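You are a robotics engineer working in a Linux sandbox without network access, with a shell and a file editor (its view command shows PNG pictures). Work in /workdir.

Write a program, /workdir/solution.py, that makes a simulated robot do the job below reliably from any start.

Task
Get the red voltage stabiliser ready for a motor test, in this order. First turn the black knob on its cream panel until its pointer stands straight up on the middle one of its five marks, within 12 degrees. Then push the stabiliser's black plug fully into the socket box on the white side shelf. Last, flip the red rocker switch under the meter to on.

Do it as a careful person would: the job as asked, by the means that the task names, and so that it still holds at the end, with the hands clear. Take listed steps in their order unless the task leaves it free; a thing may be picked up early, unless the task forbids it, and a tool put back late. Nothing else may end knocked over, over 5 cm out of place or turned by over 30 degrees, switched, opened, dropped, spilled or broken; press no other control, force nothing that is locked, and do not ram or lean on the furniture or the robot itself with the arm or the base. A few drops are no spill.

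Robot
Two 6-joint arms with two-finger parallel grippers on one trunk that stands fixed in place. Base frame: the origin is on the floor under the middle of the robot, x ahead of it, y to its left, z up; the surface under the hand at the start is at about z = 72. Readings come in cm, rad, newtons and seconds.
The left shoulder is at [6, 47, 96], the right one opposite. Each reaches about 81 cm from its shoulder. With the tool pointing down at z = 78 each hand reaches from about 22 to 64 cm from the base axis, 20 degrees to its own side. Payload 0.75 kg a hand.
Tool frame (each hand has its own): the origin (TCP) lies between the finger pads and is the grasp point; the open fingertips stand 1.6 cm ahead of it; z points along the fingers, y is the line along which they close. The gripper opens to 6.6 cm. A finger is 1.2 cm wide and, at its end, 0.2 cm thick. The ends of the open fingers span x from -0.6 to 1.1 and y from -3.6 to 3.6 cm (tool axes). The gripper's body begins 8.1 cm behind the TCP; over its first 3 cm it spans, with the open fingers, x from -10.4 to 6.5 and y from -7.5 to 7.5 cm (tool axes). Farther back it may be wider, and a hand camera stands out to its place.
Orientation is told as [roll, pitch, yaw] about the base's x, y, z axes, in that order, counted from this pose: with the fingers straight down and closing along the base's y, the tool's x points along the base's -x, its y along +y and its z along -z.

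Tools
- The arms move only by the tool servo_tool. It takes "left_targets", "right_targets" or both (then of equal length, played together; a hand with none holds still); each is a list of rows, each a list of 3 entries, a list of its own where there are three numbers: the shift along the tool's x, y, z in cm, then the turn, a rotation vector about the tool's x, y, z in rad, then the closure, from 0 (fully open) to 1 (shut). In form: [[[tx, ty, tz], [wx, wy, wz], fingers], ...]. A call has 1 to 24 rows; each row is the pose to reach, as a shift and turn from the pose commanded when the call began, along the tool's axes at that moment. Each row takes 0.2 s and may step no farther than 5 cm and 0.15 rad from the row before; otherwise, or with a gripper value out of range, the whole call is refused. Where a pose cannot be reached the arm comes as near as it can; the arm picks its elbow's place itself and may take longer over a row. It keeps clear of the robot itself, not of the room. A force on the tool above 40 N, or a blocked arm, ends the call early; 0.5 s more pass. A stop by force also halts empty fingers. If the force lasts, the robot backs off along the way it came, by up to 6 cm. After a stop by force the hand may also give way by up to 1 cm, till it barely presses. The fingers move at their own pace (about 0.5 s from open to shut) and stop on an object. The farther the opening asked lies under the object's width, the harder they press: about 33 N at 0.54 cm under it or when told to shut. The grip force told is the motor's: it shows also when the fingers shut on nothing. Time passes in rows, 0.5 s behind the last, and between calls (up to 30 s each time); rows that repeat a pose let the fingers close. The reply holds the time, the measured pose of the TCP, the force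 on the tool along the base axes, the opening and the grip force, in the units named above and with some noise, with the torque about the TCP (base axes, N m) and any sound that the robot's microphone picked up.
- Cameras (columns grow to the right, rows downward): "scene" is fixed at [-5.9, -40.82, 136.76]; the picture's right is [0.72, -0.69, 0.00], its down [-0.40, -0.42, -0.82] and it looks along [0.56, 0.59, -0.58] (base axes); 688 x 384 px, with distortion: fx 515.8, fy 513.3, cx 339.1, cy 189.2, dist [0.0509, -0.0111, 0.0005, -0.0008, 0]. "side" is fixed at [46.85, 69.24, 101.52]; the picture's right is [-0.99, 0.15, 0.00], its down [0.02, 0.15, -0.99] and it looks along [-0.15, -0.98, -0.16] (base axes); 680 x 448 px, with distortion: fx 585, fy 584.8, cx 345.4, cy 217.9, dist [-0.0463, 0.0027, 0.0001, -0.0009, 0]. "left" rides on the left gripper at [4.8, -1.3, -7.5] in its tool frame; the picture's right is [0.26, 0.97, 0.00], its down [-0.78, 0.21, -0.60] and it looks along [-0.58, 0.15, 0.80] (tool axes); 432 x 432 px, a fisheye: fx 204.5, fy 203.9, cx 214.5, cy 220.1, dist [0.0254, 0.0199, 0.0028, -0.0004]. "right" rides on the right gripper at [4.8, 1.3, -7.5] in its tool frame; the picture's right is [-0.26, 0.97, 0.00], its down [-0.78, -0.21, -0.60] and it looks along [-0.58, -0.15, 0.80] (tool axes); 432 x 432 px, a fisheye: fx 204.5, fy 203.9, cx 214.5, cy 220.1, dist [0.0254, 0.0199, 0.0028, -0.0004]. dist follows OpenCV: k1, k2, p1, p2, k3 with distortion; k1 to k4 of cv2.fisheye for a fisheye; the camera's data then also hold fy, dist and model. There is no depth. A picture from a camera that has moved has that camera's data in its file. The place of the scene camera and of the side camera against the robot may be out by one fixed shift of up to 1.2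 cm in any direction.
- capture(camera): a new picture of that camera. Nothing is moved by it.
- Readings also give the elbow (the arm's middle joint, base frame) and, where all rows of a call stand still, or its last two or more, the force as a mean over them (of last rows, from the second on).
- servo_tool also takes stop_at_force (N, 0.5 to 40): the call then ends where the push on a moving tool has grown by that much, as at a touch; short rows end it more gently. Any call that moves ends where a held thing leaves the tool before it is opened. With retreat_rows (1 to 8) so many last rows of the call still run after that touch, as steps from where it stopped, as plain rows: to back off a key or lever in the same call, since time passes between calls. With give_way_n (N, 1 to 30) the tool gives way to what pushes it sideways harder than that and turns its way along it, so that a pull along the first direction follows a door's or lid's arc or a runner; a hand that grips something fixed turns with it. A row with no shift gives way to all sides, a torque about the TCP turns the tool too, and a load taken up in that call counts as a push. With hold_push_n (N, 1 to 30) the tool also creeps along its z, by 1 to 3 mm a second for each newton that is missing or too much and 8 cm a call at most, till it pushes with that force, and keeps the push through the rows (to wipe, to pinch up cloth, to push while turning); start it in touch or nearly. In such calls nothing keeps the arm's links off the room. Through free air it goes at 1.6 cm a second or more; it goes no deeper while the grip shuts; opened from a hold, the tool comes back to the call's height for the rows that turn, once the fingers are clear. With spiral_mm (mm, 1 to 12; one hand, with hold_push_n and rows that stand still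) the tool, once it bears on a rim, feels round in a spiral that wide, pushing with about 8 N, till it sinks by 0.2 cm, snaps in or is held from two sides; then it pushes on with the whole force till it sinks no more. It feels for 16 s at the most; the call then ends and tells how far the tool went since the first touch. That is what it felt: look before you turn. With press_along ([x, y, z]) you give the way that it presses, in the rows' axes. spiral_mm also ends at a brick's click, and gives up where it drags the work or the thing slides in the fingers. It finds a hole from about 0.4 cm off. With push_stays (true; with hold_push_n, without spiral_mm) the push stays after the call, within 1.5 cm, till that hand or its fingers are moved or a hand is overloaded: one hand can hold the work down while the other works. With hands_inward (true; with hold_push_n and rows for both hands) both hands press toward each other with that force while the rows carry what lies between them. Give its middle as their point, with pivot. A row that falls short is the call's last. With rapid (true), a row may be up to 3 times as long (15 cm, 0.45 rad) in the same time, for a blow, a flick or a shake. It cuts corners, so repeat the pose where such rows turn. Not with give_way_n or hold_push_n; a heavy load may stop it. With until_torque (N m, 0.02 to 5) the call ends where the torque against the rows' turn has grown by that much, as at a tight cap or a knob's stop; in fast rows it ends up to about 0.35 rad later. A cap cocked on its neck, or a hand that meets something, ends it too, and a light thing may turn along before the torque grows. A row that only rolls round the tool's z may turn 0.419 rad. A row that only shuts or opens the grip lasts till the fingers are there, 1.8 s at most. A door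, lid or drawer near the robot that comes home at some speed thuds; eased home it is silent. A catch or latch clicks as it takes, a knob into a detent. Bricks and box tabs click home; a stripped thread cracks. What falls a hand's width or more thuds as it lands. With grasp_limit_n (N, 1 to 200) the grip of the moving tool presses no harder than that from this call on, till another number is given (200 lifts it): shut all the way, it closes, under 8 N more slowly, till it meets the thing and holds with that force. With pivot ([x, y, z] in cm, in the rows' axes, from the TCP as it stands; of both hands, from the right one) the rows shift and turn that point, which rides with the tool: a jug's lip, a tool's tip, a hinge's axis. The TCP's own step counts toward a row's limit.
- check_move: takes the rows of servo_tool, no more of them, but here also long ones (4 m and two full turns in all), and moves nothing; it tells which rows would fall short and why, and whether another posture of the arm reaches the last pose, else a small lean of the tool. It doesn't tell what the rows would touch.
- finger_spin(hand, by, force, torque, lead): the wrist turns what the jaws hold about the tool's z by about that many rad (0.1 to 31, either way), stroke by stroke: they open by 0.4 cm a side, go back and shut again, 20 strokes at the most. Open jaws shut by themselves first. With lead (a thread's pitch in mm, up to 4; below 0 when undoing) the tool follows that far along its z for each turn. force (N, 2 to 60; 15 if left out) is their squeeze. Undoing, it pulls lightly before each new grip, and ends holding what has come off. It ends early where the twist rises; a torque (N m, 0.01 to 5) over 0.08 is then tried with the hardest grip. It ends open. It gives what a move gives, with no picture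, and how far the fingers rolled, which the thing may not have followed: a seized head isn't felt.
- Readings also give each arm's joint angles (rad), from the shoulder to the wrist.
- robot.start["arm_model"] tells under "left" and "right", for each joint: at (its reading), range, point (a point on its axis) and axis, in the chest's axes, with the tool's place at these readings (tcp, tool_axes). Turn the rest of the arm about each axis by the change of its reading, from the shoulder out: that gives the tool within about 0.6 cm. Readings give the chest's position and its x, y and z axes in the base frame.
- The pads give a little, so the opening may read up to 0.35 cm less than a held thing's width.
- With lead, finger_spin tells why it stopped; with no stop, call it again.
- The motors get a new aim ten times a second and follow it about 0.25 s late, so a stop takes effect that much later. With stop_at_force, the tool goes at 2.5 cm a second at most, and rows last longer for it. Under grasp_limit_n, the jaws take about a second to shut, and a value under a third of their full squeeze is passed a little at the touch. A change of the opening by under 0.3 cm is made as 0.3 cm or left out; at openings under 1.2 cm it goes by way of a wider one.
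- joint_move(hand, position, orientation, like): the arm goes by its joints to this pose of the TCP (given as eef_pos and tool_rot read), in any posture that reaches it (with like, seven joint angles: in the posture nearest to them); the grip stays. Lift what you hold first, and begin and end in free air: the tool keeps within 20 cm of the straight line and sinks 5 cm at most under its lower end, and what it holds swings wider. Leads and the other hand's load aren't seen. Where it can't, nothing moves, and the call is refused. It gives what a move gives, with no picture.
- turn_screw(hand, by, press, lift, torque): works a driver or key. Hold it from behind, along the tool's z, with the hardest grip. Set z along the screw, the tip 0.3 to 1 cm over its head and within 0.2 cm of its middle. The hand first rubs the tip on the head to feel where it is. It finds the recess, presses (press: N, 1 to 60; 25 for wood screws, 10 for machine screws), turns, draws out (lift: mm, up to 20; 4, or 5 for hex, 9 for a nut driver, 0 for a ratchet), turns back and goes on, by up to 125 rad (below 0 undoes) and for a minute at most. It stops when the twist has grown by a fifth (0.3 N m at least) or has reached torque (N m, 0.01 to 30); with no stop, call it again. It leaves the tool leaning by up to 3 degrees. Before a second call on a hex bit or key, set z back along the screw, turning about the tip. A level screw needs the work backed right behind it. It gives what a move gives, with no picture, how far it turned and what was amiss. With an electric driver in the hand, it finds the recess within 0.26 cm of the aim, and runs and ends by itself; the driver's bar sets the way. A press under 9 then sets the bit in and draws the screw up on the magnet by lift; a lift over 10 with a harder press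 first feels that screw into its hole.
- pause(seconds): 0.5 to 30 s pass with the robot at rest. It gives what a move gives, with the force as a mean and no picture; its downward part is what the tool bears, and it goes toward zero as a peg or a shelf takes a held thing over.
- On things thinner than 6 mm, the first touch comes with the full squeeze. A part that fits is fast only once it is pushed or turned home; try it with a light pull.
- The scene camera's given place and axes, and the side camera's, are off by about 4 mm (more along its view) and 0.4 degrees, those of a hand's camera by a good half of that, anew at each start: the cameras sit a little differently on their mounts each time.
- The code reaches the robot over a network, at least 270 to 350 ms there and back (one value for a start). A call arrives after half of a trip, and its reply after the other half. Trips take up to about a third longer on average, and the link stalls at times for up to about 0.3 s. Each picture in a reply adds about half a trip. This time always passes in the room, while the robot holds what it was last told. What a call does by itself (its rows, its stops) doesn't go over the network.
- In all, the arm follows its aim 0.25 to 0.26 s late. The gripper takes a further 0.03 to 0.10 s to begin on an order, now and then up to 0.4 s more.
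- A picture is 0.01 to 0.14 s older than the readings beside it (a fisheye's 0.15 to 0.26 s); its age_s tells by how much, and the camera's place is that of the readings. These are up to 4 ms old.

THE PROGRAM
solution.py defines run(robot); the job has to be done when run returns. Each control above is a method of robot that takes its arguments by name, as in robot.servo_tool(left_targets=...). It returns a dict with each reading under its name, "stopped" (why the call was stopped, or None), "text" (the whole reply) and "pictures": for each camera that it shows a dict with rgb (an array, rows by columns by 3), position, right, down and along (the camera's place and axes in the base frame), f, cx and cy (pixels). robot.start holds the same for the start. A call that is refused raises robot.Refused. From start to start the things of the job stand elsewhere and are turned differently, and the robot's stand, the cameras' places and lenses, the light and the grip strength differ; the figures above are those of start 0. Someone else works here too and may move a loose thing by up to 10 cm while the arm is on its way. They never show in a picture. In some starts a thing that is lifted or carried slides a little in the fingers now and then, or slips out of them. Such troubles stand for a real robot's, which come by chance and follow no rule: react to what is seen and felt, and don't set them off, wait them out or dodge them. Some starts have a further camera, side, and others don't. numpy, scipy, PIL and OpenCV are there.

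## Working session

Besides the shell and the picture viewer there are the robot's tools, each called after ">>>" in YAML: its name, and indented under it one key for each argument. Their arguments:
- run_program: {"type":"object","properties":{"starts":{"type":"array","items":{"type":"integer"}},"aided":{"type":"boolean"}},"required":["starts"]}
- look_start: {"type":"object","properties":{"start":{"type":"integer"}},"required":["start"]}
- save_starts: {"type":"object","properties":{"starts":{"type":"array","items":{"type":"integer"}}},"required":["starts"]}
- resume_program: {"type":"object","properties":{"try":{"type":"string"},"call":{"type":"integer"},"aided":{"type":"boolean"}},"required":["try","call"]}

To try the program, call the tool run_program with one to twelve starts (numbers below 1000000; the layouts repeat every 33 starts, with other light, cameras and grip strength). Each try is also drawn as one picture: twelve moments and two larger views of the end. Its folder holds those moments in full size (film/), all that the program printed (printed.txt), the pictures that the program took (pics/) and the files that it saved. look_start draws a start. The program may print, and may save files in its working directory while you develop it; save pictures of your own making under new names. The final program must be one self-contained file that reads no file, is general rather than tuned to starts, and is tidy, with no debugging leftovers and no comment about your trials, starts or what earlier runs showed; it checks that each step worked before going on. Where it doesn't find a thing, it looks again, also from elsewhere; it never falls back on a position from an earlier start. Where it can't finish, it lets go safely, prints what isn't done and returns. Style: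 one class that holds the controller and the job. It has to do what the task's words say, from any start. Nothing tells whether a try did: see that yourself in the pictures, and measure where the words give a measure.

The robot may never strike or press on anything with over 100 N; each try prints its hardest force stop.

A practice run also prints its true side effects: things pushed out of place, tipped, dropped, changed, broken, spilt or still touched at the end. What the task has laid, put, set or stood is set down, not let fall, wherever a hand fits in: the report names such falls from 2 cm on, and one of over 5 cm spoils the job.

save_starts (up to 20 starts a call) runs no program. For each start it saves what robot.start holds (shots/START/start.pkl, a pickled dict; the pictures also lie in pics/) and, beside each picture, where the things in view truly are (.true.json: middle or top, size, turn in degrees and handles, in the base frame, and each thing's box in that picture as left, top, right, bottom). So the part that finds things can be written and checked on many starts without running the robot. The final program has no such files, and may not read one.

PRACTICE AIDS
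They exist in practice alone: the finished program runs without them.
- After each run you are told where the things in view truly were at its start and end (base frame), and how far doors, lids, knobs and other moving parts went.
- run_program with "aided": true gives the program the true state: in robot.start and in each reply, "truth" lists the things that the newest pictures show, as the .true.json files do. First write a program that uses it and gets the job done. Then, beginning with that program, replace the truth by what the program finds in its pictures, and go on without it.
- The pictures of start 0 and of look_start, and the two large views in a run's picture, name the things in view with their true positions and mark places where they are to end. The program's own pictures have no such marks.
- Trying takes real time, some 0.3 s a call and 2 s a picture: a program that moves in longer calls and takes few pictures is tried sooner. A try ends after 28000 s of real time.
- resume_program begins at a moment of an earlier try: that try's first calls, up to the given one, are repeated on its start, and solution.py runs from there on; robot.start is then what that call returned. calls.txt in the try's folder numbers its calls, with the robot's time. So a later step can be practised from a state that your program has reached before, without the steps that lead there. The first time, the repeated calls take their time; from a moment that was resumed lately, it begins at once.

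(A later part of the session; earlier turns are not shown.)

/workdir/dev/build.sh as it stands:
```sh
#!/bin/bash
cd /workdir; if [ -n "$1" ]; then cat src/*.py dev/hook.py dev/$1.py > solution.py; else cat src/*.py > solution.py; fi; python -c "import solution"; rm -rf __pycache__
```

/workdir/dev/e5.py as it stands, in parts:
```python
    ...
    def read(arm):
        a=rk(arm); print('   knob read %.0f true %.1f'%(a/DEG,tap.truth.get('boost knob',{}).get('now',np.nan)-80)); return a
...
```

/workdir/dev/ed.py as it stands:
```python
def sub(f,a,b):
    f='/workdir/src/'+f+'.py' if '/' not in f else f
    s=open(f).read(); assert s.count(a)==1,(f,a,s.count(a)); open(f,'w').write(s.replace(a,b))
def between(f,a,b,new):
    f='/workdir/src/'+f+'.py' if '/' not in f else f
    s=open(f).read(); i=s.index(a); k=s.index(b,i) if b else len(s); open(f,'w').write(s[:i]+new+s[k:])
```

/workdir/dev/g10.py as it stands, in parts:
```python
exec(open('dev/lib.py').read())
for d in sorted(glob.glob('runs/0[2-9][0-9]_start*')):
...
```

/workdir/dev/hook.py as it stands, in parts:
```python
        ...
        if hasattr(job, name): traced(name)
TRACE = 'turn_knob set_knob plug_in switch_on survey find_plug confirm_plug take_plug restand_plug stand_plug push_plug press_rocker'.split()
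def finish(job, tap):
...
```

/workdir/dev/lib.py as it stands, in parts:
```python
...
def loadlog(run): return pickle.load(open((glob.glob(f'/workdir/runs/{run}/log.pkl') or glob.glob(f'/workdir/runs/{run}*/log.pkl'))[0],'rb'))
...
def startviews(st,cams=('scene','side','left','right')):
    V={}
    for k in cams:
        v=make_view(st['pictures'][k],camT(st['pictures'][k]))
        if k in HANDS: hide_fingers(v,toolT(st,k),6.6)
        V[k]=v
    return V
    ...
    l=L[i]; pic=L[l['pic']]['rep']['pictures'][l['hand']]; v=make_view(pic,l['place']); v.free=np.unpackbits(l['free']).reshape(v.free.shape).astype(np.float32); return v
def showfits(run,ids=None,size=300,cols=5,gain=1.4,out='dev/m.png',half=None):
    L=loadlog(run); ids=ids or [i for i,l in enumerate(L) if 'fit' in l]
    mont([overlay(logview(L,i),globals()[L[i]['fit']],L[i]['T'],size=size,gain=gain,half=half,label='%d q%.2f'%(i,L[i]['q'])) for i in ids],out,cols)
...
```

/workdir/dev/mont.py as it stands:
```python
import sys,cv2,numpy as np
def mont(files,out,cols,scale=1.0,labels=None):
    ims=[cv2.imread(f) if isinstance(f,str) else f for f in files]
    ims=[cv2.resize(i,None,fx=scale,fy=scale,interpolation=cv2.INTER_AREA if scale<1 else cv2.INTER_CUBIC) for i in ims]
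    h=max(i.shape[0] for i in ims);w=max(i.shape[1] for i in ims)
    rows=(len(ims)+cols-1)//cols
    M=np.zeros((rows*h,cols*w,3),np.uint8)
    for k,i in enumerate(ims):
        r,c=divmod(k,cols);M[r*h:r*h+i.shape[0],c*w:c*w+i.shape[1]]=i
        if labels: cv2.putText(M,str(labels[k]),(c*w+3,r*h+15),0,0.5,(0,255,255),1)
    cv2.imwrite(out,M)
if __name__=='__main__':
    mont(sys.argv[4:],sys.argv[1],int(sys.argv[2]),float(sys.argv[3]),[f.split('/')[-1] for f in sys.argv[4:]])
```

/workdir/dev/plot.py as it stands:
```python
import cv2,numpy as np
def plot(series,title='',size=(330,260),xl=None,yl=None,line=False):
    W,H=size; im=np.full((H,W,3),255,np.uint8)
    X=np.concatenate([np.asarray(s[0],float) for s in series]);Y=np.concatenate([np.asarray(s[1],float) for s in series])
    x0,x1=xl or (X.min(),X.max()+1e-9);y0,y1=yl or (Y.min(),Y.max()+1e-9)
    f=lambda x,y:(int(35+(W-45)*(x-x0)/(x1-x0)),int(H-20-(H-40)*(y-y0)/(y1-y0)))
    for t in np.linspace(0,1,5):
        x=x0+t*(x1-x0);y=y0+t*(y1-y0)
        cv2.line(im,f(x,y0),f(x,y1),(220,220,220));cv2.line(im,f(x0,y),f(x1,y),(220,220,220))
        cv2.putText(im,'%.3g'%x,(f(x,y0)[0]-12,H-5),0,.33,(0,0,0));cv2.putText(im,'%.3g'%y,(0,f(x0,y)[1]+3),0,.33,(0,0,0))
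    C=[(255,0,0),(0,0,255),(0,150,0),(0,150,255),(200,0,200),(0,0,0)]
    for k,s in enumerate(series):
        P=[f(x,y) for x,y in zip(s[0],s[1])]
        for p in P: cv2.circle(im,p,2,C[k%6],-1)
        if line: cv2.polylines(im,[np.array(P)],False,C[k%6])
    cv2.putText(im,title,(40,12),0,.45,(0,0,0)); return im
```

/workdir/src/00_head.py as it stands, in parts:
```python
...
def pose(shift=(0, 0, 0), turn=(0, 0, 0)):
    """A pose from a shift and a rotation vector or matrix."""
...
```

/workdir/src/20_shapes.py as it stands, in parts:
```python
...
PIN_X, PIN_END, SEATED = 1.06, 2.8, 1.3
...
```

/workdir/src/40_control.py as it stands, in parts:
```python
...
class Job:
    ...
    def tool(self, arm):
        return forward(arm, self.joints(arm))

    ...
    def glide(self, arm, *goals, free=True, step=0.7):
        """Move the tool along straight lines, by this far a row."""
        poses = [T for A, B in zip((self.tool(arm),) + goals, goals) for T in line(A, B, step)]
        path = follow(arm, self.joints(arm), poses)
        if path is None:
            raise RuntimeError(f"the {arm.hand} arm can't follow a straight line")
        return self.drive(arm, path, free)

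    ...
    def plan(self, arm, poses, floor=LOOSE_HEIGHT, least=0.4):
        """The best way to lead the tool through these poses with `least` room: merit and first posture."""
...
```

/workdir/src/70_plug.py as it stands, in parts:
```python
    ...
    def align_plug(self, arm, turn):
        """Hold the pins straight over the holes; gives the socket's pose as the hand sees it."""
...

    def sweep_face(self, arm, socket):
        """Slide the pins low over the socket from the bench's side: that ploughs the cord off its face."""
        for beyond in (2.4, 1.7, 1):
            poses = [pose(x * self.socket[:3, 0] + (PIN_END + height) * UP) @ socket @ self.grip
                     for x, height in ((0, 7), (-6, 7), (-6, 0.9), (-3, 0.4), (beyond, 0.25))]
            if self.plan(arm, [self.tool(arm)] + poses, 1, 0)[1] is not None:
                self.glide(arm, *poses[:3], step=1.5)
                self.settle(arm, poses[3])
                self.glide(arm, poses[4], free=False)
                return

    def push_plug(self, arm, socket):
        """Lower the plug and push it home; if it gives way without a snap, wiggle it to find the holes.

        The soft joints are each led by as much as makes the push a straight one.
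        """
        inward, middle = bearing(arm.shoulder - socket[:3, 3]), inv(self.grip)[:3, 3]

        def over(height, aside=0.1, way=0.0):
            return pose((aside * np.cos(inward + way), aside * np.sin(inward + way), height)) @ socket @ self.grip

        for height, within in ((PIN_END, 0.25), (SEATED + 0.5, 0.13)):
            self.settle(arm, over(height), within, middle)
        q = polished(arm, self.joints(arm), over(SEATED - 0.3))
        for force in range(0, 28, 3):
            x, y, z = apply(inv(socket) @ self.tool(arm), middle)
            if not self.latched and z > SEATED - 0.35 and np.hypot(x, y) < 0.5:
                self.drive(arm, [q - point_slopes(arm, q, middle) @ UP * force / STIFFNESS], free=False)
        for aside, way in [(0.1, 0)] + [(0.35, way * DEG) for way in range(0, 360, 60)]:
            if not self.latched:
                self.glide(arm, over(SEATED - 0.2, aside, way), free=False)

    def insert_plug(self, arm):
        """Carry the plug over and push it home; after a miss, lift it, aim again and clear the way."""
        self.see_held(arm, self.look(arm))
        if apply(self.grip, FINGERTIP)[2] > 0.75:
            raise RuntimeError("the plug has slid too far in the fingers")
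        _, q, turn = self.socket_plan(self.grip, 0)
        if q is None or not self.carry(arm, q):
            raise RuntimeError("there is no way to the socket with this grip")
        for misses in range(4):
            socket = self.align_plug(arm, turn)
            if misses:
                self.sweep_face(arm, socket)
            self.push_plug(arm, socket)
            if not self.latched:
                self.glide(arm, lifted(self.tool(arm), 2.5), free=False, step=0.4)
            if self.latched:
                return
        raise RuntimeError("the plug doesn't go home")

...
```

>>> resume_program:
  try: "030_start131"
  call: 78

```text
start 131: the program ran to its end; ended at 296 s after 39 calls; force stops 0; side effects: stabiliser plug is still touched; picture: runs/036_start131/film.png
truly, at the start (base frame, cm): boost knob middle [44.1, -12.6, 79.6], turned to 0.0 degrees (shut 0.0, open 160.0); stabiliser plug middle [32.6, -0.9, 74.0], turned 94.0 degrees; socket middle [57.3, 13.4, 72.5], turned 45.0 degrees; stabiliser switch middle [51.9, -4.0, 75.6], turned to -12.0 degrees (shut -12.0, open 12.0); voltage stabiliser middle [58.6, -19.3, 80.6], turned 50.0 degrees; purple slot pick middle [44.4, -23.1, 73.0], turned 140.0 degrees; bearing cup middle [41.9, -30.9, 72.8], turned 45.0 degrees; wooden tool handle middle [48.3, -29.1, 73.3], turned 146.0 degrees; insulation film square middle [25.2, -32.3, 72.0], its own corners [[26.6, -33.2, 72.0], [26.2, -31.0, 72.0], [23.9, -31.4, 72.0], [24.3, -33.7, 72.0]], 100% lying open; steel pin middle [45.1, -37.0, 72.1], turned 45.0 degrees; insulation film square middle [27.4, -35.6, 72.0], its own corners [[27.5, -37.2, 72.0], [29.0, -35.5, 72.0], [27.2, -33.9, 72.0], [25.7, -35.7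, 72.0]], 100% lying open; stabiliser cord middle [51.7, 7.8, 73.0]; insulation film square middle [22.7, -34.9, 72.0], its own corners [[23.7, -36.2, 72.0], [24.0, -33.9, 72.0], [21.6, -33.6, 72.0], [21.4, -35.9, 72.0]], 100% lying open; insulation film square middle [24.8, -38.1, 72.0], its own corners [[24.5, -39.7, 72.0], [26.4, -38.5, 72.0], [25.2, -36.5, 72.0], [23.2, -37.7, 72.0]], 100% lying open; capacitor with a cream lead middle [55.7, -34.0, 73.5], turned 146.0 degrees; gas lighter middle [53.7, -39.1, 72.6], turned 7.0 degrees
truly, at the end (base frame, cm): boost knob middle [44.1, -12.6, 79.6], turned to 80.0 degrees (shut 0.0, open 160.0); stabiliser plug middle [57.9, 12.8, 76.4], turned 46.0 degrees; socket middle [57.3, 13.4, 72.5], turned 45.0 degrees; stabiliser switch middle [51.9, -4.0, 75.6], turned to -12.0 degrees (shut -12.0, open 12.0); stabiliser cord middle [58.7, 11.2, 73.1]; voltmeter needle middle [51.1, -4.6, 82.3], turned to -0.0 degrees (shut 0.0, open 90.0); insulation film square middle [24.8, -38.1, 72.0], its own corners [[24.5, -39.7, 72.0], [26.4, -38.5, 72.0], [25.2, -36.5, 72.0], [23.2, -37.7, 72.0]], 100% lying open; insulation film square middle [27.4, -35.6, 72.0], its own corners [[27.5, -37.2, 72.0], [29.0, -35.5, 72.0], [27.2, -33.9, 72.0], [25.7, -35.7, 72.0]], 100% lying open; insulation film square middle [22.3, -40.7, 72.0], its own corners [[21.5, -42.1, 72.0], [23.7, -41.5, 72.0], [23.1, -39.2, 72.0], [20.8, -39.8, 72.0]], 100% lying open; insulation film square middle [22.7, -34.9, 72.0], its own corners [[23.7, -36.2, 72.0], [24.0, -33.9, 72.0], [21.6, -33.6, 72.0], [21.4, -35.9, 72.0]], 100% lying open; voltage stabiliser middle [58.6, -19.3, 80.6], turned 50.0 degrees; insulation film square middle [25.2, -32.3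, 72.0], its own corners [[26.6, -33.2, 72.0], [26.2, -31.0, 72.0], [23.9, -31.4, 72.0], [24.3, -33.7, 72.0]], 100% lying open; insulation film square middle [20.1, -37.4, 72.0], its own corners [[20.8, -38.9, 72.0], [21.7, -36.8, 72.0], [19.5, -35.9, 72.0], [18.6, -38.0, 72.0]], 100% lying open; ball bearing middle [17.7, -42.1, 72.5], turned 45.0 degrees; ball bearing middle [15.5, -46.0, 72.5], turned 45.0 degrees; bearing cup middle [41.9, -30.9, 72.8], turned 45.0 degrees
truly, parts that move: boost knob turns from 0 (shut) to 160 (open) degrees: 0 at the start, 0 to 80 on the way, 80 at the end; stabiliser switch turns from -12 (shut) to 12 (open) degrees: -12 at the start, -12 to -12 on the way, -12 at the end; voltmeter needle turns from 0 (shut) to 90 (open) degrees: -0 at the start, -0 to -0 on the way, -0 at the end
SUM plain 5
SUM low 11
SUM far 17
SUM near 23
SUM yaw 30
SUM high 37
```

```bash
cd /workdir && cat > dev/g11.py <<'EOF'
exec(open('dev/lib.py').read())
L=loadlog(sys.argv[1]); C=[l for l in L if 'call' in l]
ims=[]
for k,l in enumerate(C):
    if l['call']=='capture' and k>=int(sys.argv[2]):
        p=l['rep']['pictures']['left']; im=np.clip(np.asarray(p['rgb'])[10:250,140:400,::-1]*1.5,0,255).astype(np.uint8).copy(); cv2.putText(im,'%d'%k,(3,13),0,.45,(255,255,0)); ims.append(im)
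mont(ims,'dev/m.png',6)
EOF
python dev/g11.py 036_start131 2
```

```text
(no output)
```

View /workdir/dev/m.png

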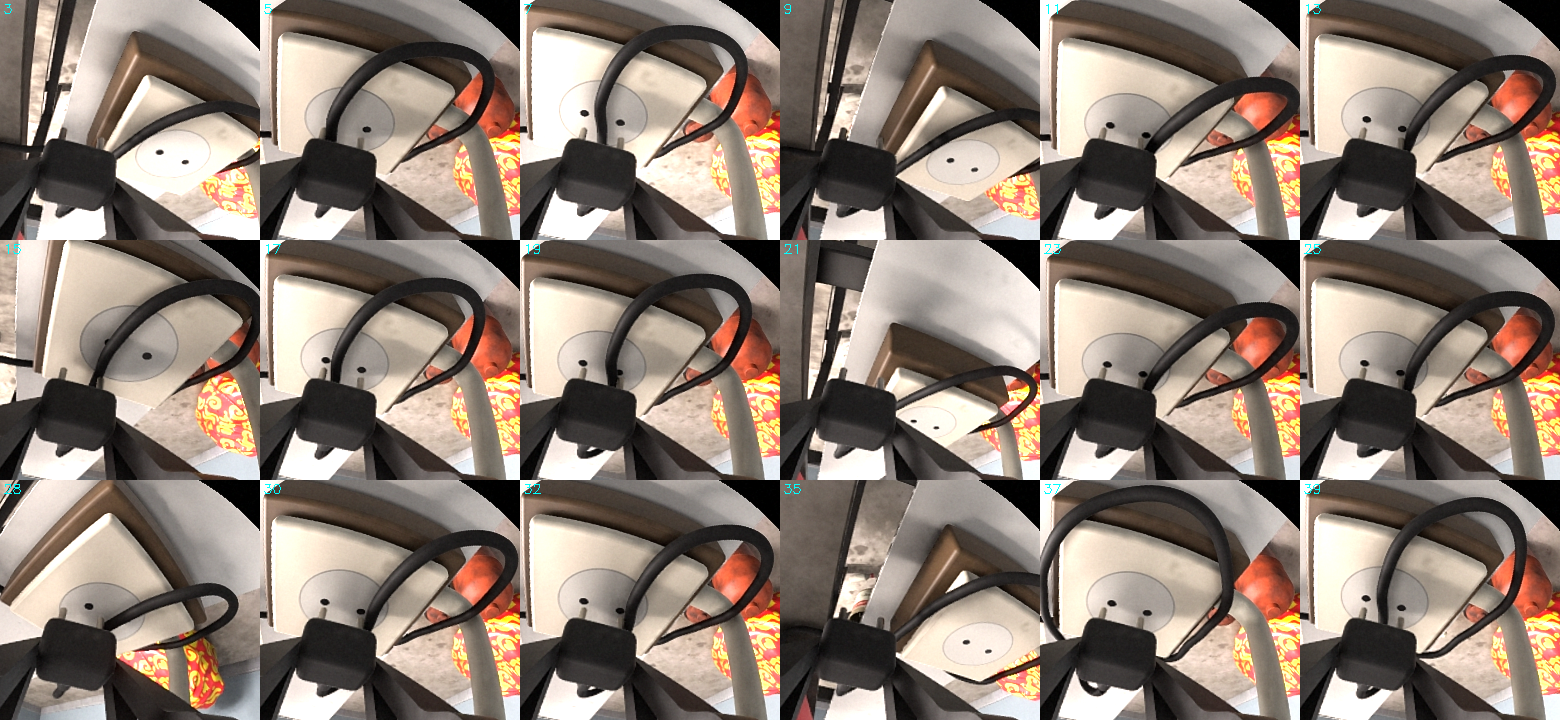

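```bash
cd /workdir && python - <<'EOF'
exec(open('dev/ed.py').read())
between('src/70_plug.py','    def sweep_face(self','    def push_plug(self','''    def clear_face(self, arm, socket, nearer, rise):
        """Draw the plug off toward the bench and bring it back low: that lays the cord beside the holes."""
        for aside in (-7, -5):
            poses = [pose(self.socket[:3, :3] @ (x, y, PIN_END + height)) @ socket @ self.grip
                     for x, y, height in ((0, 0, rise), (aside, nearer, rise), (aside, nearer, 0.6), (0, 0, 0.6))]
            if self.plan(arm, [self.tool(arm)] + poses, 1, 0)[1] is not None:
                self.glide(arm, *poses[:3], step=1.5)
                self.glide(arm, poses[3])
                return

''')
sub('src/70_plug.py','''        for misses in range(4):
            socket = self.align_plug(arm, turn)
            if misses:
                self.sweep_face(arm, socket)
''','''        for detour in (None, (4, 1.5), (0, 1.5), (0, 14), (4, 1.5)):
            socket = self.align_plug(arm, turn)
            if detour:
                self.clear_face(arm, socket, *detour)
''')
EOF
sed -n '/def clear_face/,/def plug_shows/p' src/70_plug.py; sed -i "s/push_plug press_rocker'.split()$/push_plug clear_face press_rocker'.split()/" dev/hook.py; dev/build.sh w
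```

```text
    def clear_face(self, arm, socket, nearer, rise):
        """Draw the plug off toward the bench and bring it back low: that lays the cord beside the holes."""
        for aside in (-7, -5):
            poses = [pose(self.socket[:3, :3] @ (x, y, PIN_END + height)) @ socket @ self.grip
                     for x, y, height in ((0, 0, rise), (aside, nearer, rise), (aside, nearer, 0.6), (0, 0, 0.6))]
            if self.plan(arm, [self.tool(arm)] + poses, 1, 0)[1] is not None:
                self.glide(arm, *poses[:3], step=1.5)
                self.glide(arm, poses[3])
                return

    def push_plug(self, arm, socket):
        """Lower the plug and push it home; if it gives way without a snap, wiggle it to find the holes.

        The soft joints are each led by as much as makes the push a straight one.
        """
        inward, middle = bearing(arm.shoulder - socket[:3, 3]), inv(self.grip)[:3, 3]

        def over(height, aside=0.1, way=0.0):
            return pose((aside * np.cos(inward + way), aside * np.sin(inward + way), height)) @ socket @ self.grip

        for height, within in ((PIN_END, 0.25), (SEATED + 0.5, 0.13)):
            self.settle(arm, over(height), within, middle)
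        q = polished(arm, self.joints(arm), over(SEATED - 0.3))
        for force in range(0, 28, 3):
            x, y, z = apply(inv(socket) @ self.tool(arm), middle)
            if not self.latched and z > SEATED - 0.35 and np.hypot(x, y) < 0.5:
                self.drive(arm, [q - point_slopes(arm, q, middle) @ UP * force / STIFFNESS], free=False)
        for aside, way in [(0.1, 0)] + [(0.35, way * DEG) for way in range(0, 360, 60)]:
            if not self.latched:
                self.glide(arm, over(SEATED - 0.2, aside, way), free=False)

    def insert_plug(self, arm):
        """Carry the plug over and push it home; after a miss, lift it, aim again and clear the way."""
        self.see_held(arm, self.look(arm))
        if apply(self.grip, FINGERTIP)[2] > 0.75:
            raise RuntimeError("the plug has slid too far in the fingers")
        _, q, turn = self.socket_plan(self.grip, 0)
        if q is None or not self.carry(arm, q):
            raise RuntimeError("there is no way to the socket with this grip")
        for detour in (None, (4, 1.5), (0, 1.5), (0, 14), (4, 1.5)):
            socket = self.align_plug(arm, turn)
            if detour:
                self.clear_face(arm, socket, *detour)
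            self.push_plug(arm, socket)
            if not self.latched:
                self.glide(arm, lifted(self.tool(arm), 2.5), free=False, step=0.4)
            if self.latched:
                return
        raise RuntimeError("the plug doesn't go home")

    def plug_shows(self, arm, seat):
```

>>> run_program:
  starts: [215,201,229,230,219,263]

```text
start 215: the program ran to its end; ended at 653 s after 254 calls; force stops 0; side effects: none; picture: runs/037_start215/film.png
truly, at the start (base frame, cm): boost knob middle [40.1, 12.3, 79.6], turned to 0.0 degrees (shut 0.0, open 160.0); stabiliser plug middle [28.6, 25.6, 74.0], turned 75.0 degrees; socket middle [31.0, 40.0, 72.5], turned 90.0 degrees; stabiliser switch middle [39.5, 23.9, 75.6], turned to -12.0 degrees (shut -12.0, open 12.0); wiping rag middle [43.4, -57.7, 72.3], its own corners [[49.5, -64.1, 72.3], [48.4, -51.2, 72.3], [37.6, -51.5, 72.4], [38.7, -64.4, 72.3]], 100% lying open; shallow liner tin middle [43.5, -44.0, 73.1], turned 90.0 degrees; fan rotor middle [52.6, -50.5, 74.3], turned -180.0 degrees; rewound round stator middle [57.0, -57.0, 73.8], turned 90.0 degrees; steel varnish cup middle [43.5, -73.0, 75.1], turned 90.0 degrees; fibre slot wedge middle [42.7, -36.5, 72.1], turned 96.0 degrees; fibre slot wedge middle [40.8, -36.1, 72.1], turned 104.0 degrees; fibre slot wedge middle [44.6, -36.1, 72.1], turned 88.0 degrees; fibre slot wedge middle [46.5, -36.5, 72.1], turned 80.0 degrees; motor shell middle [58.0, -71.0, 73.4], turned 90.0 degrees; ball bearing middle [43.5, -31.5, 72.5], turned 90.0 degrees; open varnish tin middle [43.5, -84.0, 76.3], turned 90.0 degrees
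truly, at the end (base frame, cm): boost knob middle [40.1, 12.3, 79.6], turned to 80.0 degrees (shut 0.0, open 160.0); stabiliser plug middle [33.7, 23.0, 74.1], turned 152.0 degrees; socket middle [31.0, 40.0, 72.5], turned 90.0 degrees; stabiliser switch middle [39.5, 23.9, 75.6], turned to -12.0 degrees (shut -12.0, open 12.0); voltmeter needle middle [39.4, 22.9, 82.3], turned to -0.0 degrees (shut 0.0, open 90.0); fibre slot wedge middle [40.8, -36.1, 72.1], turned 104.0 degrees; shallow liner tin middle [43.5, -44.0, 73.1], turned 90.0 degrees; ball bearing middle [43.5, -31.5, 72.5], turned 90.0 degrees; ball bearing middle [42.3, -27.3, 72.5], turned 90.0 degrees; insulation film square middle [40.7, -22.2, 72.0], its own corners [[42.2, -22.8, 72.0], [41.4, -20.7, 72.0], [39.2, -21.6, 72.0], [40.0, -23.7, 72.0]], 100% lying open; stabiliser cord middle [43.8, 30.0, 71.7]; insulation film square middle [44.5, -23.0, 72.0], its own corners [[45.0, -24.6, 72.0], [46.1, -22.6, 72.0], [44.0, -21.4, 72.0], [42.9, -23.4, 72.0]], 100% lying open; insulation film square middle [40.7, -18.6, 72.0], its own corners [[42.4, -18.8, 72.0], [40.9, -17.0, 72.0], [39.0, -18.4, 72.0], [40.5, -20.2, 72.0]], 100% lying open; wiping rag middle [43.4, -57.7, 72.3], its own corners [[49.5, -64.1, 72.3], [48.4, -51.2, 72.3], [37.6, -51.5, 72.4], [38.7, -64.4, 72.3]], 100% lying open; insulation film square middle [44.5, -19.4, 72.0], its own corners [[45.4, -20.8, 72.0], [45.9, -18.5, 72.0], [43.6, -18.0, 72.0], [43.1, -20.2, 72.0]], 100% lying open; insulation film square middle [40.7, -15.0, 72.0], its own corners [[42.3, -14.7, 72.0], [40.4, -13.4, 72.0], [39.1, -15.3, 72.0], [41.0, -16.6, 72.0]], 100% lying open
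truly, parts that move: boost knob turns from 0 (shut) to 160 (open) degrees: 0 at the start, 0 to 80 on the way, 80 at the end; stabiliser switch turns from -12 (shut) to 12 (open) degrees: -12 at the start, -12 to -11.9 on the way, -12 at the end; voltmeter needle turns from 0 (shut) to 90 (open) degrees: -0 at the start, -0 to -0 on the way, -0 at the end; lighter button slides from 0 (shut) to 4 (open) mm: -0 at the start, -0 to -0 on the way, -0 at the end
Trouble: the plug has slipped out of the fingers
Trouble: the plug doesn't go home
Trouble: the plug is out of reach
Not done: the plug isn't in
Not done: the switch isn't on
SUM {'turn_knob': 2, 'find_plug': 4, 'confirm_plug': 16, 'restand_plug': 2, 'take_plug': 3, 'push_plug': 5, 'press_rocker': 0}

start 201: the program ran to its end; ended at 390 s after 137 calls; force stops 0; side effects: none; picture: runs/037_start201/film.png
truly, at the start (base frame, cm): boost knob middle [47.6, -16.1, 79.6], turned to 0.0 degrees (shut 0.0, open 160.0); stabiliser plug middle [39.3, -1.9, 74.0], turned 123.0 degrees; socket middle [60.8, 9.9, 72.5], turned 45.0 degrees; stabiliser switch middle [55.4, -7.6, 75.6], turned to -12.0 degrees (shut -12.0, open 12.0); purple slot pick middle [48.0, -26.6, 73.0], turned 140.0 degrees; voltage stabiliser middle [62.2, -22.8, 80.6], turned 50.0 degrees; bearing cup middle [45.5, -34.5, 72.8], turned 45.0 degrees; wooden tool handle middle [51.8, -32.6, 73.3], turned 146.0 degrees; insulation film square middle [28.8, -35.9, 72.0], its own corners [[30.2, -36.8, 72.0], [29.8, -34.5, 72.0], [27.4, -34.9, 72.0], [27.8, -37.2, 72.0]], 100% lying open; insulation film square middle [30.9, -39.1, 72.0], its own corners [[31.0, -40.8, 72.0], [32.6, -39.0, 72.0], [30.7, -37.5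, 72.0], [29.2, -39.2, 72.0]], 100% lying open; insulation film square middle [26.2, -38.4, 72.0], its own corners [[27.3, -39.7, 72.0], [27.6, -37.4, 72.0], [25.2, -37.1, 72.0], [24.9, -39.4, 72.0]], 100% lying open; steel pin middle [48.6, -40.5, 72.1], turned 45.0 degrees; insulation film square middle [28.3, -41.7, 72.0], its own corners [[28.0, -43.3, 72.0], [30.0, -42.1, 72.0], [28.7, -40.0, 72.0], [26.7, -41.2, 72.0]], 100% lying open; insulation film square middle [23.7, -40.9, 72.0], its own corners [[24.3, -42.5, 72.0], [25.2, -40.4, 72.0], [23.1, -39.4, 72.0], [22.1, -41.5, 72.0]], 100% lying open; stabiliser cord middle [59.9, 0.6, 72.3]; lighter button middle [53.5, -42.5, 72.6], slid to -0.0 (shut 0.0, open 0.4)
truly, at the end (base frame, cm): boost knob middle [47.6, -16.1, 79.6], turned to 80.0 degrees (shut 0.0, open 160.0); stabiliser plug middle [61.5, 9.2, 73.9], turned 45.0 degrees; socket middle [60.8, 9.9, 72.5], turned 45.0 degrees; stabiliser switch middle [55.4, -7.6, 75.8], turned to 12.0 degrees (shut -12.0, open 12.0); insulation film square middle [26.2, -38.4, 72.0], its own corners [[27.3, -39.7, 72.0], [27.6, -37.4, 72.0], [25.2, -37.1, 72.0], [24.9, -39.4, 72.0]], 100% lying open; insulation film square middle [28.8, -35.9, 72.0], its own corners [[30.2, -36.8, 72.0], [29.8, -34.5, 72.0], [27.4, -34.9, 72.0], [27.8, -37.2, 72.0]], 100% lying open; insulation film square middle [28.3, -41.7, 72.0], its own corners [[28.0, -43.3, 72.0], [30.0, -42.1, 72.0], [28.7, -40.0, 72.0], [26.7, -41.2, 72.0]], 100% lying open; insulation film square middle [23.7, -40.9, 72.0], its own corners [[24.3, -42.5, 72.0], [25.2, -40.4, 72.0], [23.1, -39.4, 72.0], [22.1, -41.5, 72.0]], 100% lying open; insulation film square middle [30.9, -39.1, 72.0], its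 own corners [[31.0, -40.8, 72.0], [32.6, -39.0, 72.0], [30.7, -37.5, 72.0], [29.2, -39.2, 72.0]], 100% lying open; insulation film square middle [25.8, -44.2, 72.0], its own corners [[25.0, -45.7, 72.0], [27.2, -45.1, 72.0], [26.6, -42.7, 72.0], [24.4, -43.3, 72.0]], 100% lying open; ball bearing middle [21.2, -45.7, 72.5], turned 45.0 degrees; ball bearing middle [19.1, -49.5, 72.5], turned 45.0 degrees; bearing cup middle [45.5, -34.5, 72.8], turned 45.0 degrees; fibre slot wedge middle [17.7, -55.2, 72.1], turned 35.0 degrees; small motor rotor middle [48.4, -47.9, 74.0], turned 107.0 degrees; purple slot pick middle [48.0, -26.6, 73.0], turned 140.0 degrees
truly, parts that move: boost knob turns from 0 (shut) to 160 (open) degrees: 0 at the start, 0 to 81.9 on the way, 80 at the end; stabiliser switch turns from -12 (shut) to 12 (open) degrees: -12 at the start, -12 to 12 on the way, 12 at the end; lighter button slides from 0 (shut) to 4 (open) mm: -0 at the start, -0 to -0 on the way, -0 at the end; voltmeter needle turns from 0 (shut) to 90 (open) degrees: -0 at the start, -0 to 64.6 on the way, 64.6 at the end; small counter wheel turns from 0 (shut) to 360 (open) degrees: 0 at the start, 0 to 0 on the way, 0 at the end
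SUM {'turn_knob': 2, 'find_plug': 3, 'confirm_plug': 3, 'restand_plug': 2, 'take_plug': 3, 'push_plug': 1, 'press_rocker': 1}

start 229: the program ran to its end; ended at 304 s after 148 calls; force stops 0; side effects: none; picture: runs/037_start229/film.png
truly, at the start (base frame, cm): boost knob middle [40.5, -16.1, 79.6], turned to 0.0 degrees (shut 0.0, open 160.0); stabiliser plug middle [32.8, 2.3, 74.0], turned 65.0 degrees; socket middle [53.7, 9.9, 72.5], turned 45.0 degrees; stabiliser switch middle [48.4, -7.5, 75.6], turned to -12.0 degrees (shut -12.0, open 12.0); voltage stabiliser middle [55.1, -22.8, 80.6], turned 50.0 degrees; purple slot pick middle [40.9, -26.6, 73.0], turned 140.0 degrees; wooden tool handle middle [44.7, -32.6, 73.3], turned 146.0 degrees; bearing cup middle [38.4, -34.5, 72.8], turned 45.0 degrees; capacitor with a cream lead middle [52.2, -37.6, 73.5], turned 146.0 degrees; lighter button middle [46.4, -42.4, 72.6], slid to -0.0 (shut 0.0, open 0.4); gas lighter middle [50.2, -42.7, 72.6], turned 7.0 degrees; sandpaper piece middle [51.3, -44.7, 72.0], its own corners [[49.6, -45.4, 72.0], [53.2, -45.2, 72.0], [53.1, -44.0, 72.0], [49.5, -44.1, 72.0]], 100% lying open; green wire offcut middle [46.4, -46.2, 72.1], turned 45.0 degrees; small counter wheel middle [72.0, -39.5, 86.4], turned to 0.0 degrees (shut 0.0, open 360.0); small motor rotor middle [41.4, -47.9, 74.0], turned 107.0 degrees; winder spindle middle [69.3, -48.5, 90.8], turned to -0.0 degrees (shut 0.0, open 360.0)
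truly, at the end (base frame, cm): boost knob middle [40.5, -16.1, 79.6], turned to 80.0 degrees (shut 0.0, open 160.0); stabiliser plug middle [54.4, 9.2, 73.9], turned 44.0 degrees; socket middle [53.7, 9.9, 72.5], turned 45.0 degrees; stabiliser switch middle [48.4, -7.5, 75.8], turned to 12.0 degrees (shut -12.0, open 12.0); insulation film square middle [23.8, -39.1, 72.0], its own corners [[24.0, -40.8, 72.0], [25.5, -39.0, 72.0], [23.7, -37.4, 72.0], [22.2, -39.2, 72.0]], 100% lying open; insulation film square middle [21.7, -35.8, 72.0], its own corners [[23.1, -36.8, 72.0], [22.7, -34.5, 72.0], [20.3, -34.9, 72.0], [20.7, -37.2, 72.0]], 100% lying open; insulation film square middle [21.3, -41.6, 72.0], its own corners [[20.9, -43.3, 72.0], [22.9, -42.1, 72.0], [21.6, -40.0, 72.0], [19.7, -41.2, 72.0]], 100% lying open; insulation film square middle [19.2, -38.4, 72.0], its own corners [[20.2, -39.7, 72.0], [20.5, -37.4, 72.0], [18.1, -37.1, 72.0], [17.8, -39.4, 72.0]], 100% lying open; insulation film square middle [18.7, -44.2, 72.0], its own corners [[17.9, -45.7, 72.0], [20.2, -45.1, 72.0], [19.5, -42.7, 72.0], [17.3, -43.3, 72.0]], 100% lying open; insulation film square middle [16.6, -40.9, 72.0], its own corners [[17.2, -42.5, 72.0], [18.2, -40.4, 72.0], [16.0, -39.4, 72.0], [15.1, -41.5, 72.0]], 100% lying open; bearing cup middle [38.4, -34.5, 72.8], turned 45.0 degrees; ball bearing middle [14.1, -45.7, 72.5], turned 45.0 degrees; small motor rotor middle [41.4, -47.9, 74.0], turned 107.0 degrees; wooden tool handle middle [44.7, -32.6, 73.3], turned 146.0 degrees; purple slot pick middle [40.9, -26.6, 73.0], turned 140.0 degrees; voltage stabiliser middle [55.1, -22.8, 80.6], turned 50.0 degrees
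truly, parts that move: boost knob turns from 0 (shut) to 160 (open) degrees: 0 at the start, 0 to 81.4 on the way, 80 at the end; stabiliser switch turns from -12 (shut) to 12 (open) degrees: -12 at the start, -12 to 12 on the way, 12 at the end; lighter button slides from 0 (shut) to 4 (open) mm: -0 at the start, -0 to -0 on the way, -0 at the end; small counter wheel turns from 0 (shut) to 360 (open) degrees: 0 at the start, 0 to 0 on the way, 0 at the end; winder spindle turns from 0 (shut) to 360 (open) degrees: -0 at the start, -0 to -0 on the way, -0 at the end; voltmeter needle turns from 0 (shut) to 90 (open) degrees: -0 at the start, -0 to 64.6 on the way, 64.6 at the end
SUM {'turn_knob': 2, 'find_plug': 1, 'confirm_plug': 1, 'restand_plug': 0, 'take_plug': 1, 'push_plug': 3, 'press_rocker': 1}

start 230: the program ran to its end; ended at 205 s after 89 calls; force stops 0; side effects: none; picture: runs/037_start230/film.png
truly, at the start (base frame, cm): boost knob middle [44.1, -12.6, 79.6], turned to 0.0 degrees (shut 0.0, open 160.0); stabiliser plug middle [32.6, -0.9, 74.0], turned 94.0 degrees; socket middle [57.3, 13.4, 72.5], turned 45.0 degrees; stabiliser switch middle [51.9, -4.0, 75.6], turned to -12.0 degrees (shut -12.0, open 12.0); stabiliser cord middle [51.7, 7.8, 73.0]; voltage stabiliser middle [58.6, -19.3, 80.6], turned 50.0 degrees; purple slot pick middle [44.4, -23.1, 73.0], turned 140.0 degrees; bearing cup middle [41.9, -30.9, 72.8], turned 45.0 degrees; insulation film square middle [25.2, -32.3, 72.0], its own corners [[26.6, -33.2, 72.0], [26.2, -31.0, 72.0], [23.9, -31.4, 72.0], [24.3, -33.7, 72.0]], 100% lying open; wooden tool handle middle [48.3, -29.1, 73.3], turned 146.0 degrees; insulation film square middle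 [27.4, -35.6, 72.0], its own corners [[27.5, -37.2, 72.0], [29.0, -35.5, 72.0], [27.2, -33.9, 72.0], [25.7, -35.7, 72.0]], 100% lying open; insulation film square middle [22.7, -34.9, 72.0], its own corners [[23.7, -36.2, 72.0], [24.0, -33.9, 72.0], [21.6, -33.6, 72.0], [21.4, -35.9, 72.0]], 100% lying open; insulation film square middle [24.8, -38.1, 72.0], its own corners [[24.5, -39.7, 72.0], [26.4, -38.5, 72.0], [25.2, -36.5, 72.0], [23.2, -37.7, 72.0]], 100% lying open; steel pin middle [45.1, -37.0, 72.1], turned 45.0 degrees; insulation film square middle [20.1, -37.4, 72.0], its own corners [[20.8, -38.9, 72.0], [21.7, -36.8, 72.0], [19.5, -35.9, 72.0], [18.6, -38.0, 72.0]], 100% lying open; insulation film square middle [22.3, -40.7, 72.0], its own corners [[21.5, -42.1, 72.0], [23.7, -41.5, 72.0], [23.1, -39.2, 72.0], [20.8, -39.8, 72.0]], 100% lying open
truly, at the end (base frame, cm): boost knob middle [44.1, -12.6, 79.6], turned to 80.0 degrees (shut 0.0, open 160.0); stabiliser plug middle [58.0, 12.8, 73.9], turned 46.0 degrees; socket middle [57.3, 13.4, 72.5], turned 45.0 degrees; stabiliser switch middle [51.9, -4.0, 75.8], turned to 12.0 degrees (shut -12.0, open 12.0); insulation film square middle [24.8, -38.1, 72.0], its own corners [[24.5, -39.7, 72.0], [26.4, -38.5, 72.0], [25.2, -36.5, 72.0], [23.2, -37.7, 72.0]], 100% lying open; insulation film square middle [27.4, -35.6, 72.0], its own corners [[27.5, -37.2, 72.0], [29.0, -35.5, 72.0], [27.2, -33.9, 72.0], [25.7, -35.7, 72.0]], 100% lying open; insulation film square middle [22.3, -40.7, 72.0], its own corners [[21.5, -42.1, 72.0], [23.7, -41.5, 72.0], [23.1, -39.2, 72.0], [20.8, -39.8, 72.0]], 100% lying open; insulation film square middle [22.7, -34.9, 72.0], its own corners [[23.7, -36.2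, 72.0], [24.0, -33.9, 72.0], [21.6, -33.6, 72.0], [21.4, -35.9, 72.0]], 100% lying open; insulation film square middle [25.2, -32.3, 72.0], its own corners [[26.6, -33.2, 72.0], [26.2, -31.0, 72.0], [23.9, -31.4, 72.0], [24.3, -33.7, 72.0]], 100% lying open; insulation film square middle [20.1, -37.4, 72.0], its own corners [[20.8, -38.9, 72.0], [21.7, -36.8, 72.0], [19.5, -35.9, 72.0], [18.6, -38.0, 72.0]], 100% lying open; ball bearing middle [17.7, -42.1, 72.5], turned 45.0 degrees; ball bearing middle [15.5, -46.0, 72.5], turned 45.0 degrees; bearing cup middle [41.9, -30.9, 72.8], turned 45.0 degrees; small motor rotor middle [44.9, -44.3, 74.0], turned 107.0 degrees; wooden tool handle middle [48.3, -29.1, 73.3], turned 146.0 degrees; purple slot pick middle [44.4, -23.1, 73.0], turned 140.0 degrees
truly, parts that move: boost knob turns from 0 (shut) to 160 (open) degrees: 0 at the start, 0 to 80 on the way, 80 at the end; stabiliser switch turns from -12 (shut) to 12 (open) degrees: -12 at the start, -12 to 12 on the way, 12 at the end; voltmeter needle turns from 0 (shut) to 90 (open) degrees: -0 at the start, -0 to 64.6 on the way, 64.6 at the end; lighter button slides from 0 (shut) to 4 (open) mm: -0 at the start, -0 to -0 on the way, -0 at the end
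SUM {'turn_knob': 2, 'find_plug': 1, 'confirm_plug': 1, 'restand_plug': 0, 'take_plug': 1, 'push_plug': 1, 'press_rocker': 1}

start 219: the program ran to its end; ended at 212 s after 91 calls; force stops 0; side effects: none; picture: runs/037_start219/film.png
truly, at the start (base frame, cm): boost knob middle [44.1, -19.7, 79.6], turned to 0.0 degrees (shut 0.0, open 160.0); stabiliser plug middle [29.0, -2.7, 74.1], turned -5.0 degrees; socket middle [57.3, 6.4, 72.5], turned 45.0 degrees; stabiliser switch middle [51.9, -11.1, 75.6], turned to -12.0 degrees (shut -12.0, open 12.0); voltage stabiliser middle [58.6, -26.3, 80.6], turned 50.0 degrees; purple slot pick middle [44.4, -30.1, 73.0], turned 140.0 degrees; wooden tool handle middle [48.3, -36.2, 73.3], turned 146.0 degrees; bearing cup middle [42.0, -38.0, 72.8], turned 45.0 degrees; stabiliser cord middle [45.3, -0.4, 74.5]; capacitor with a cream lead middle [55.7, -41.1, 73.5], turned 146.0 degrees; insulation film square middle [25.2, -39.4, 72.0], its own corners [[26.6, -40.3, 72.0], [26.2, -38.0, 72.0], [23.9, -38.5, 72.0], [24.3, -40.7, 72.0]], 100% lying open; insulation film square middle [27.4, -42.6, 72.0], its own corners [[27.5, -44.3, 72.0], [29.0, -42.6, 72.0], [27.2, -41.0, 72.0], [25.7, -42.7, 72.0]], 100% lying open; gas lighter middle [53.7, -46.2, 72.6], turned 7.0 degrees; insulation film square middle [22.7, -41.9, 72.0], its own corners [[23.7, -43.2, 72.0], [24.0, -40.9, 72.0], [21.6, -40.6, 72.0], [21.4, -42.9, 72.0]], 100% lying open; small motor rotor middle [44.9, -51.4, 74.0], turned 107.0 degrees; sandpaper piece middle [54.9, -48.2, 72.0], its own corners [[53.1, -48.9, 72.0], [56.7, -48.8, 72.0], [56.6, -47.5, 72.0], [53.1, -47.7, 72.0]], 100% lying open
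truly, at the end (base frame, cm): boost knob middle [44.1, -19.7, 79.6], turned to 80.0 degrees (shut 0.0, open 160.0); stabiliser plug middle [57.9, 5.7, 73.9], turned 44.0 degrees; socket middle [57.3, 6.4, 72.5], turned 45.0 degrees; stabiliser switch middle [51.9, -11.1, 75.8], turned to 12.0 degrees (shut -12.0, open 12.0); insulation film square middle [25.2, -39.4, 72.0], its own corners [[26.6, -40.3, 72.0], [26.2, -38.0, 72.0], [23.9, -38.5, 72.0], [24.3, -40.7, 72.0]], 100% lying open; insulation film square middle [27.4, -42.6, 72.0], its own corners [[27.5, -44.3, 72.0], [29.0, -42.6, 72.0], [27.2, -41.0, 72.0], [25.7, -42.7, 72.0]], 100% lying open; insulation film square middle [22.7, -41.9, 72.0], its own corners [[23.7, -43.2, 72.0], [24.0, -40.9, 72.0], [21.6, -40.6, 72.0], [21.4, -42.9, 72.0]], 100% lying open; insulation film square middle [24.8, -45.2, 72.0], its own corners [[24.5, -46.8, 72.0], [26.4, -45.6, 72.0], [25.2, -43.6, 72.0], [23.2, -44.8, 72.0]], 100% lying open; insulation film square middle [20.2, -44.5, 72.0], its own corners [[20.8, -46.0, 72.0], [21.7, -43.9, 72.0], [19.5, -42.9, 72.0], [18.6, -45.0, 72.0]], 100% lying open; insulation film square middle [22.3, -47.7, 72.0], its own corners [[21.5, -49.2, 72.0], [23.7, -48.6, 72.0], [23.1, -46.3, 72.0], [20.9, -46.9, 72.0]], 100% lying open; bearing cup middle [42.0, -38.0, 72.8], turned 45.0 degrees; ball bearing middle [17.7, -49.2, 72.5], turned 45.0 degrees; ball bearing middle [15.6, -53.0, 72.5], turned 45.0 degrees; purple slot pick middle [44.4, -30.1, 73.0], turned 140.0 degrees; wooden tool handle middle [48.3, -36.2, 73.3], turned 146.0 degrees; small motor rotor middle [44.9, -51.4, 74.0], turned 107.0 degrees
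truly, parts that move: boost knob turns from 0 (shut) to 160 (open) degrees: 0 at the start, 0 to 81 on the way, 80 at the end; stabiliser switch turns from -12 (shut) to 12 (open) degrees: -12 at the start, -12 to 12 on the way, 12 at the end; voltmeter needle turns from 0 (shut) to 90 (open) degrees: -0 at the start, -0 to 64.6 on the way, 64.6 at the end; small counter wheel turns from 0 (shut) to 360 (open) degrees: 0 at the start, 0 to 0 on the way, 0 at the end
SUM {'turn_knob': 2, 'find_plug': 1, 'confirm_plug': 1, 'restand_plug': 0, 'take_plug': 1, 'push_plug': 1, 'press_rocker': 1}

start 263: the program ran to its end; ended at 236 s after 99 calls; force stops 0; side effects: none; picture: runs/037_start263/film.png
truly, at the start (base frame, cm): boost knob middle [44.1, -12.6, 79.6], turned to 0.0 degrees (shut 0.0, open 160.0); stabiliser plug middle [32.6, -0.9, 74.0], turned 94.0 degrees; socket middle [57.3, 13.4, 72.5], turned 45.0 degrees; stabiliser switch middle [51.9, -4.0, 75.6], turned to -12.0 degrees (shut -12.0, open 12.0); voltage stabiliser middle [58.6, -19.3, 80.6], turned 50.0 degrees; purple slot pick middle [44.4, -23.1, 73.0], turned 140.0 degrees; bearing cup middle [41.9, -30.9, 72.8], turned 45.0 degrees; wooden tool handle middle [48.3, -29.1, 73.3], turned 146.0 degrees; insulation film square middle [25.2, -32.3, 72.0], its own corners [[26.6, -33.2, 72.0], [26.2, -31.0, 72.0], [23.9, -31.4, 72.0], [24.3, -33.7, 72.0]], 100% lying open; insulation film square middle [27.4, -35.6, 72.0], its own corners [[27.5, -37.2, 72.0], [29.0, -35.5, 72.0], [27.2, -33.9, 72.0], [25.7, -35.7, 72.0]], 100% lying open; insulation film square middle [22.7, -34.9, 72.0], its own corners [[23.7, -36.2, 72.0], [24.0, -33.9, 72.0], [21.6, -33.6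, 72.0], [21.4, -35.9, 72.0]], 100% lying open; stabiliser cord middle [51.7, 7.8, 73.0]; insulation film square middle [24.8, -38.1, 72.0], its own corners [[24.5, -39.7, 72.0], [26.4, -38.5, 72.0], [25.2, -36.5, 72.0], [23.2, -37.7, 72.0]], 100% lying open; gas lighter middle [53.7, -39.1, 72.6], turned 7.0 degrees; insulation film square middle [20.1, -37.4, 72.0], its own corners [[20.8, -38.9, 72.0], [21.7, -36.8, 72.0], [19.5, -35.9, 72.0], [18.6, -38.0, 72.0]], 100% lying open; small motor rotor middle [44.9, -44.3, 74.0], turned 107.0 degrees
truly, at the end (base frame, cm): boost knob middle [44.1, -12.6, 79.6], turned to 80.0 degrees (shut 0.0, open 160.0); stabiliser plug middle [58.0, 12.8, 73.9], turned 45.0 degrees; socket middle [57.3, 13.4, 72.5], turned 45.0 degrees; stabiliser switch middle [51.9, -4.0, 75.8], turned to 12.0 degrees (shut -12.0, open 12.0); insulation film square middle [27.4, -35.6, 72.0], its own corners [[27.5, -37.2, 72.0], [29.0, -35.5, 72.0], [27.2, -33.9, 72.0], [25.7, -35.7, 72.0]], 100% lying open; insulation film square middle [24.8, -38.1, 72.0], its own corners [[24.5, -39.7, 72.0], [26.4, -38.5, 72.0], [25.2, -36.5, 72.0], [23.2, -37.7, 72.0]], 100% lying open; insulation film square middle [22.7, -34.9, 72.0], its own corners [[23.7, -36.2, 72.0], [24.0, -33.9, 72.0], [21.6, -33.6, 72.0], [21.4, -35.9, 72.0]], 100% lying open; insulation film square middle [25.2, -32.3, 72.0], its own corners [[26.6, -33.2, 72.0], [26.2, -31.0, 72.0], [23.9, -31.4, 72.0], [24.3, -33.7, 72.0]], 100% lying open; insulation film square middle [22.3, -40.7, 72.0], its own corners [[21.5, -42.1, 72.0], [23.7, -41.5, 72.0], [23.1, -39.2, 72.0], [20.8, -39.8, 72.0]], 100% lying open; insulation film square middle [20.1, -37.4, 72.0], its own corners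 [[20.8, -38.9, 72.0], [21.7, -36.8, 72.0], [19.5, -35.9, 72.0], [18.6, -38.0, 72.0]], 100% lying open; ball bearing middle [17.7, -42.1, 72.5], turned 45.0 degrees; ball bearing middle [15.5, -46.0, 72.5], turned 45.0 degrees; bearing cup middle [41.9, -30.9, 72.8], turned 45.0 degrees; small motor rotor middle [44.9, -44.3, 74.0], turned 107.0 degrees; wooden tool handle middle [48.3, -29.1, 73.3], turned 146.0 degrees; purple slot pick middle [44.4, -23.1, 73.0], turned 140.0 degrees
truly, parts that move: boost knob turns from 0 (shut) to 160 (open) degrees: 0 at the start, 0 to 80.9 on the way, 80 at the end; stabiliser switch turns from -12 (shut) to 12 (open) degrees: -12 at the start, -12 to 12 on the way, 12 at the end; voltmeter needle turns from 0 (shut) to 90 (open) degrees: -0 at the start, -0 to 64.6 on the way, 64.6 at the end
SUM {'turn_knob': 2, 'find_plug': 1, 'confirm_plug': 1, 'restand_plug': 0, 'take_plug': 1, 'push_plug': 1, 'press_rocker': 1}
```

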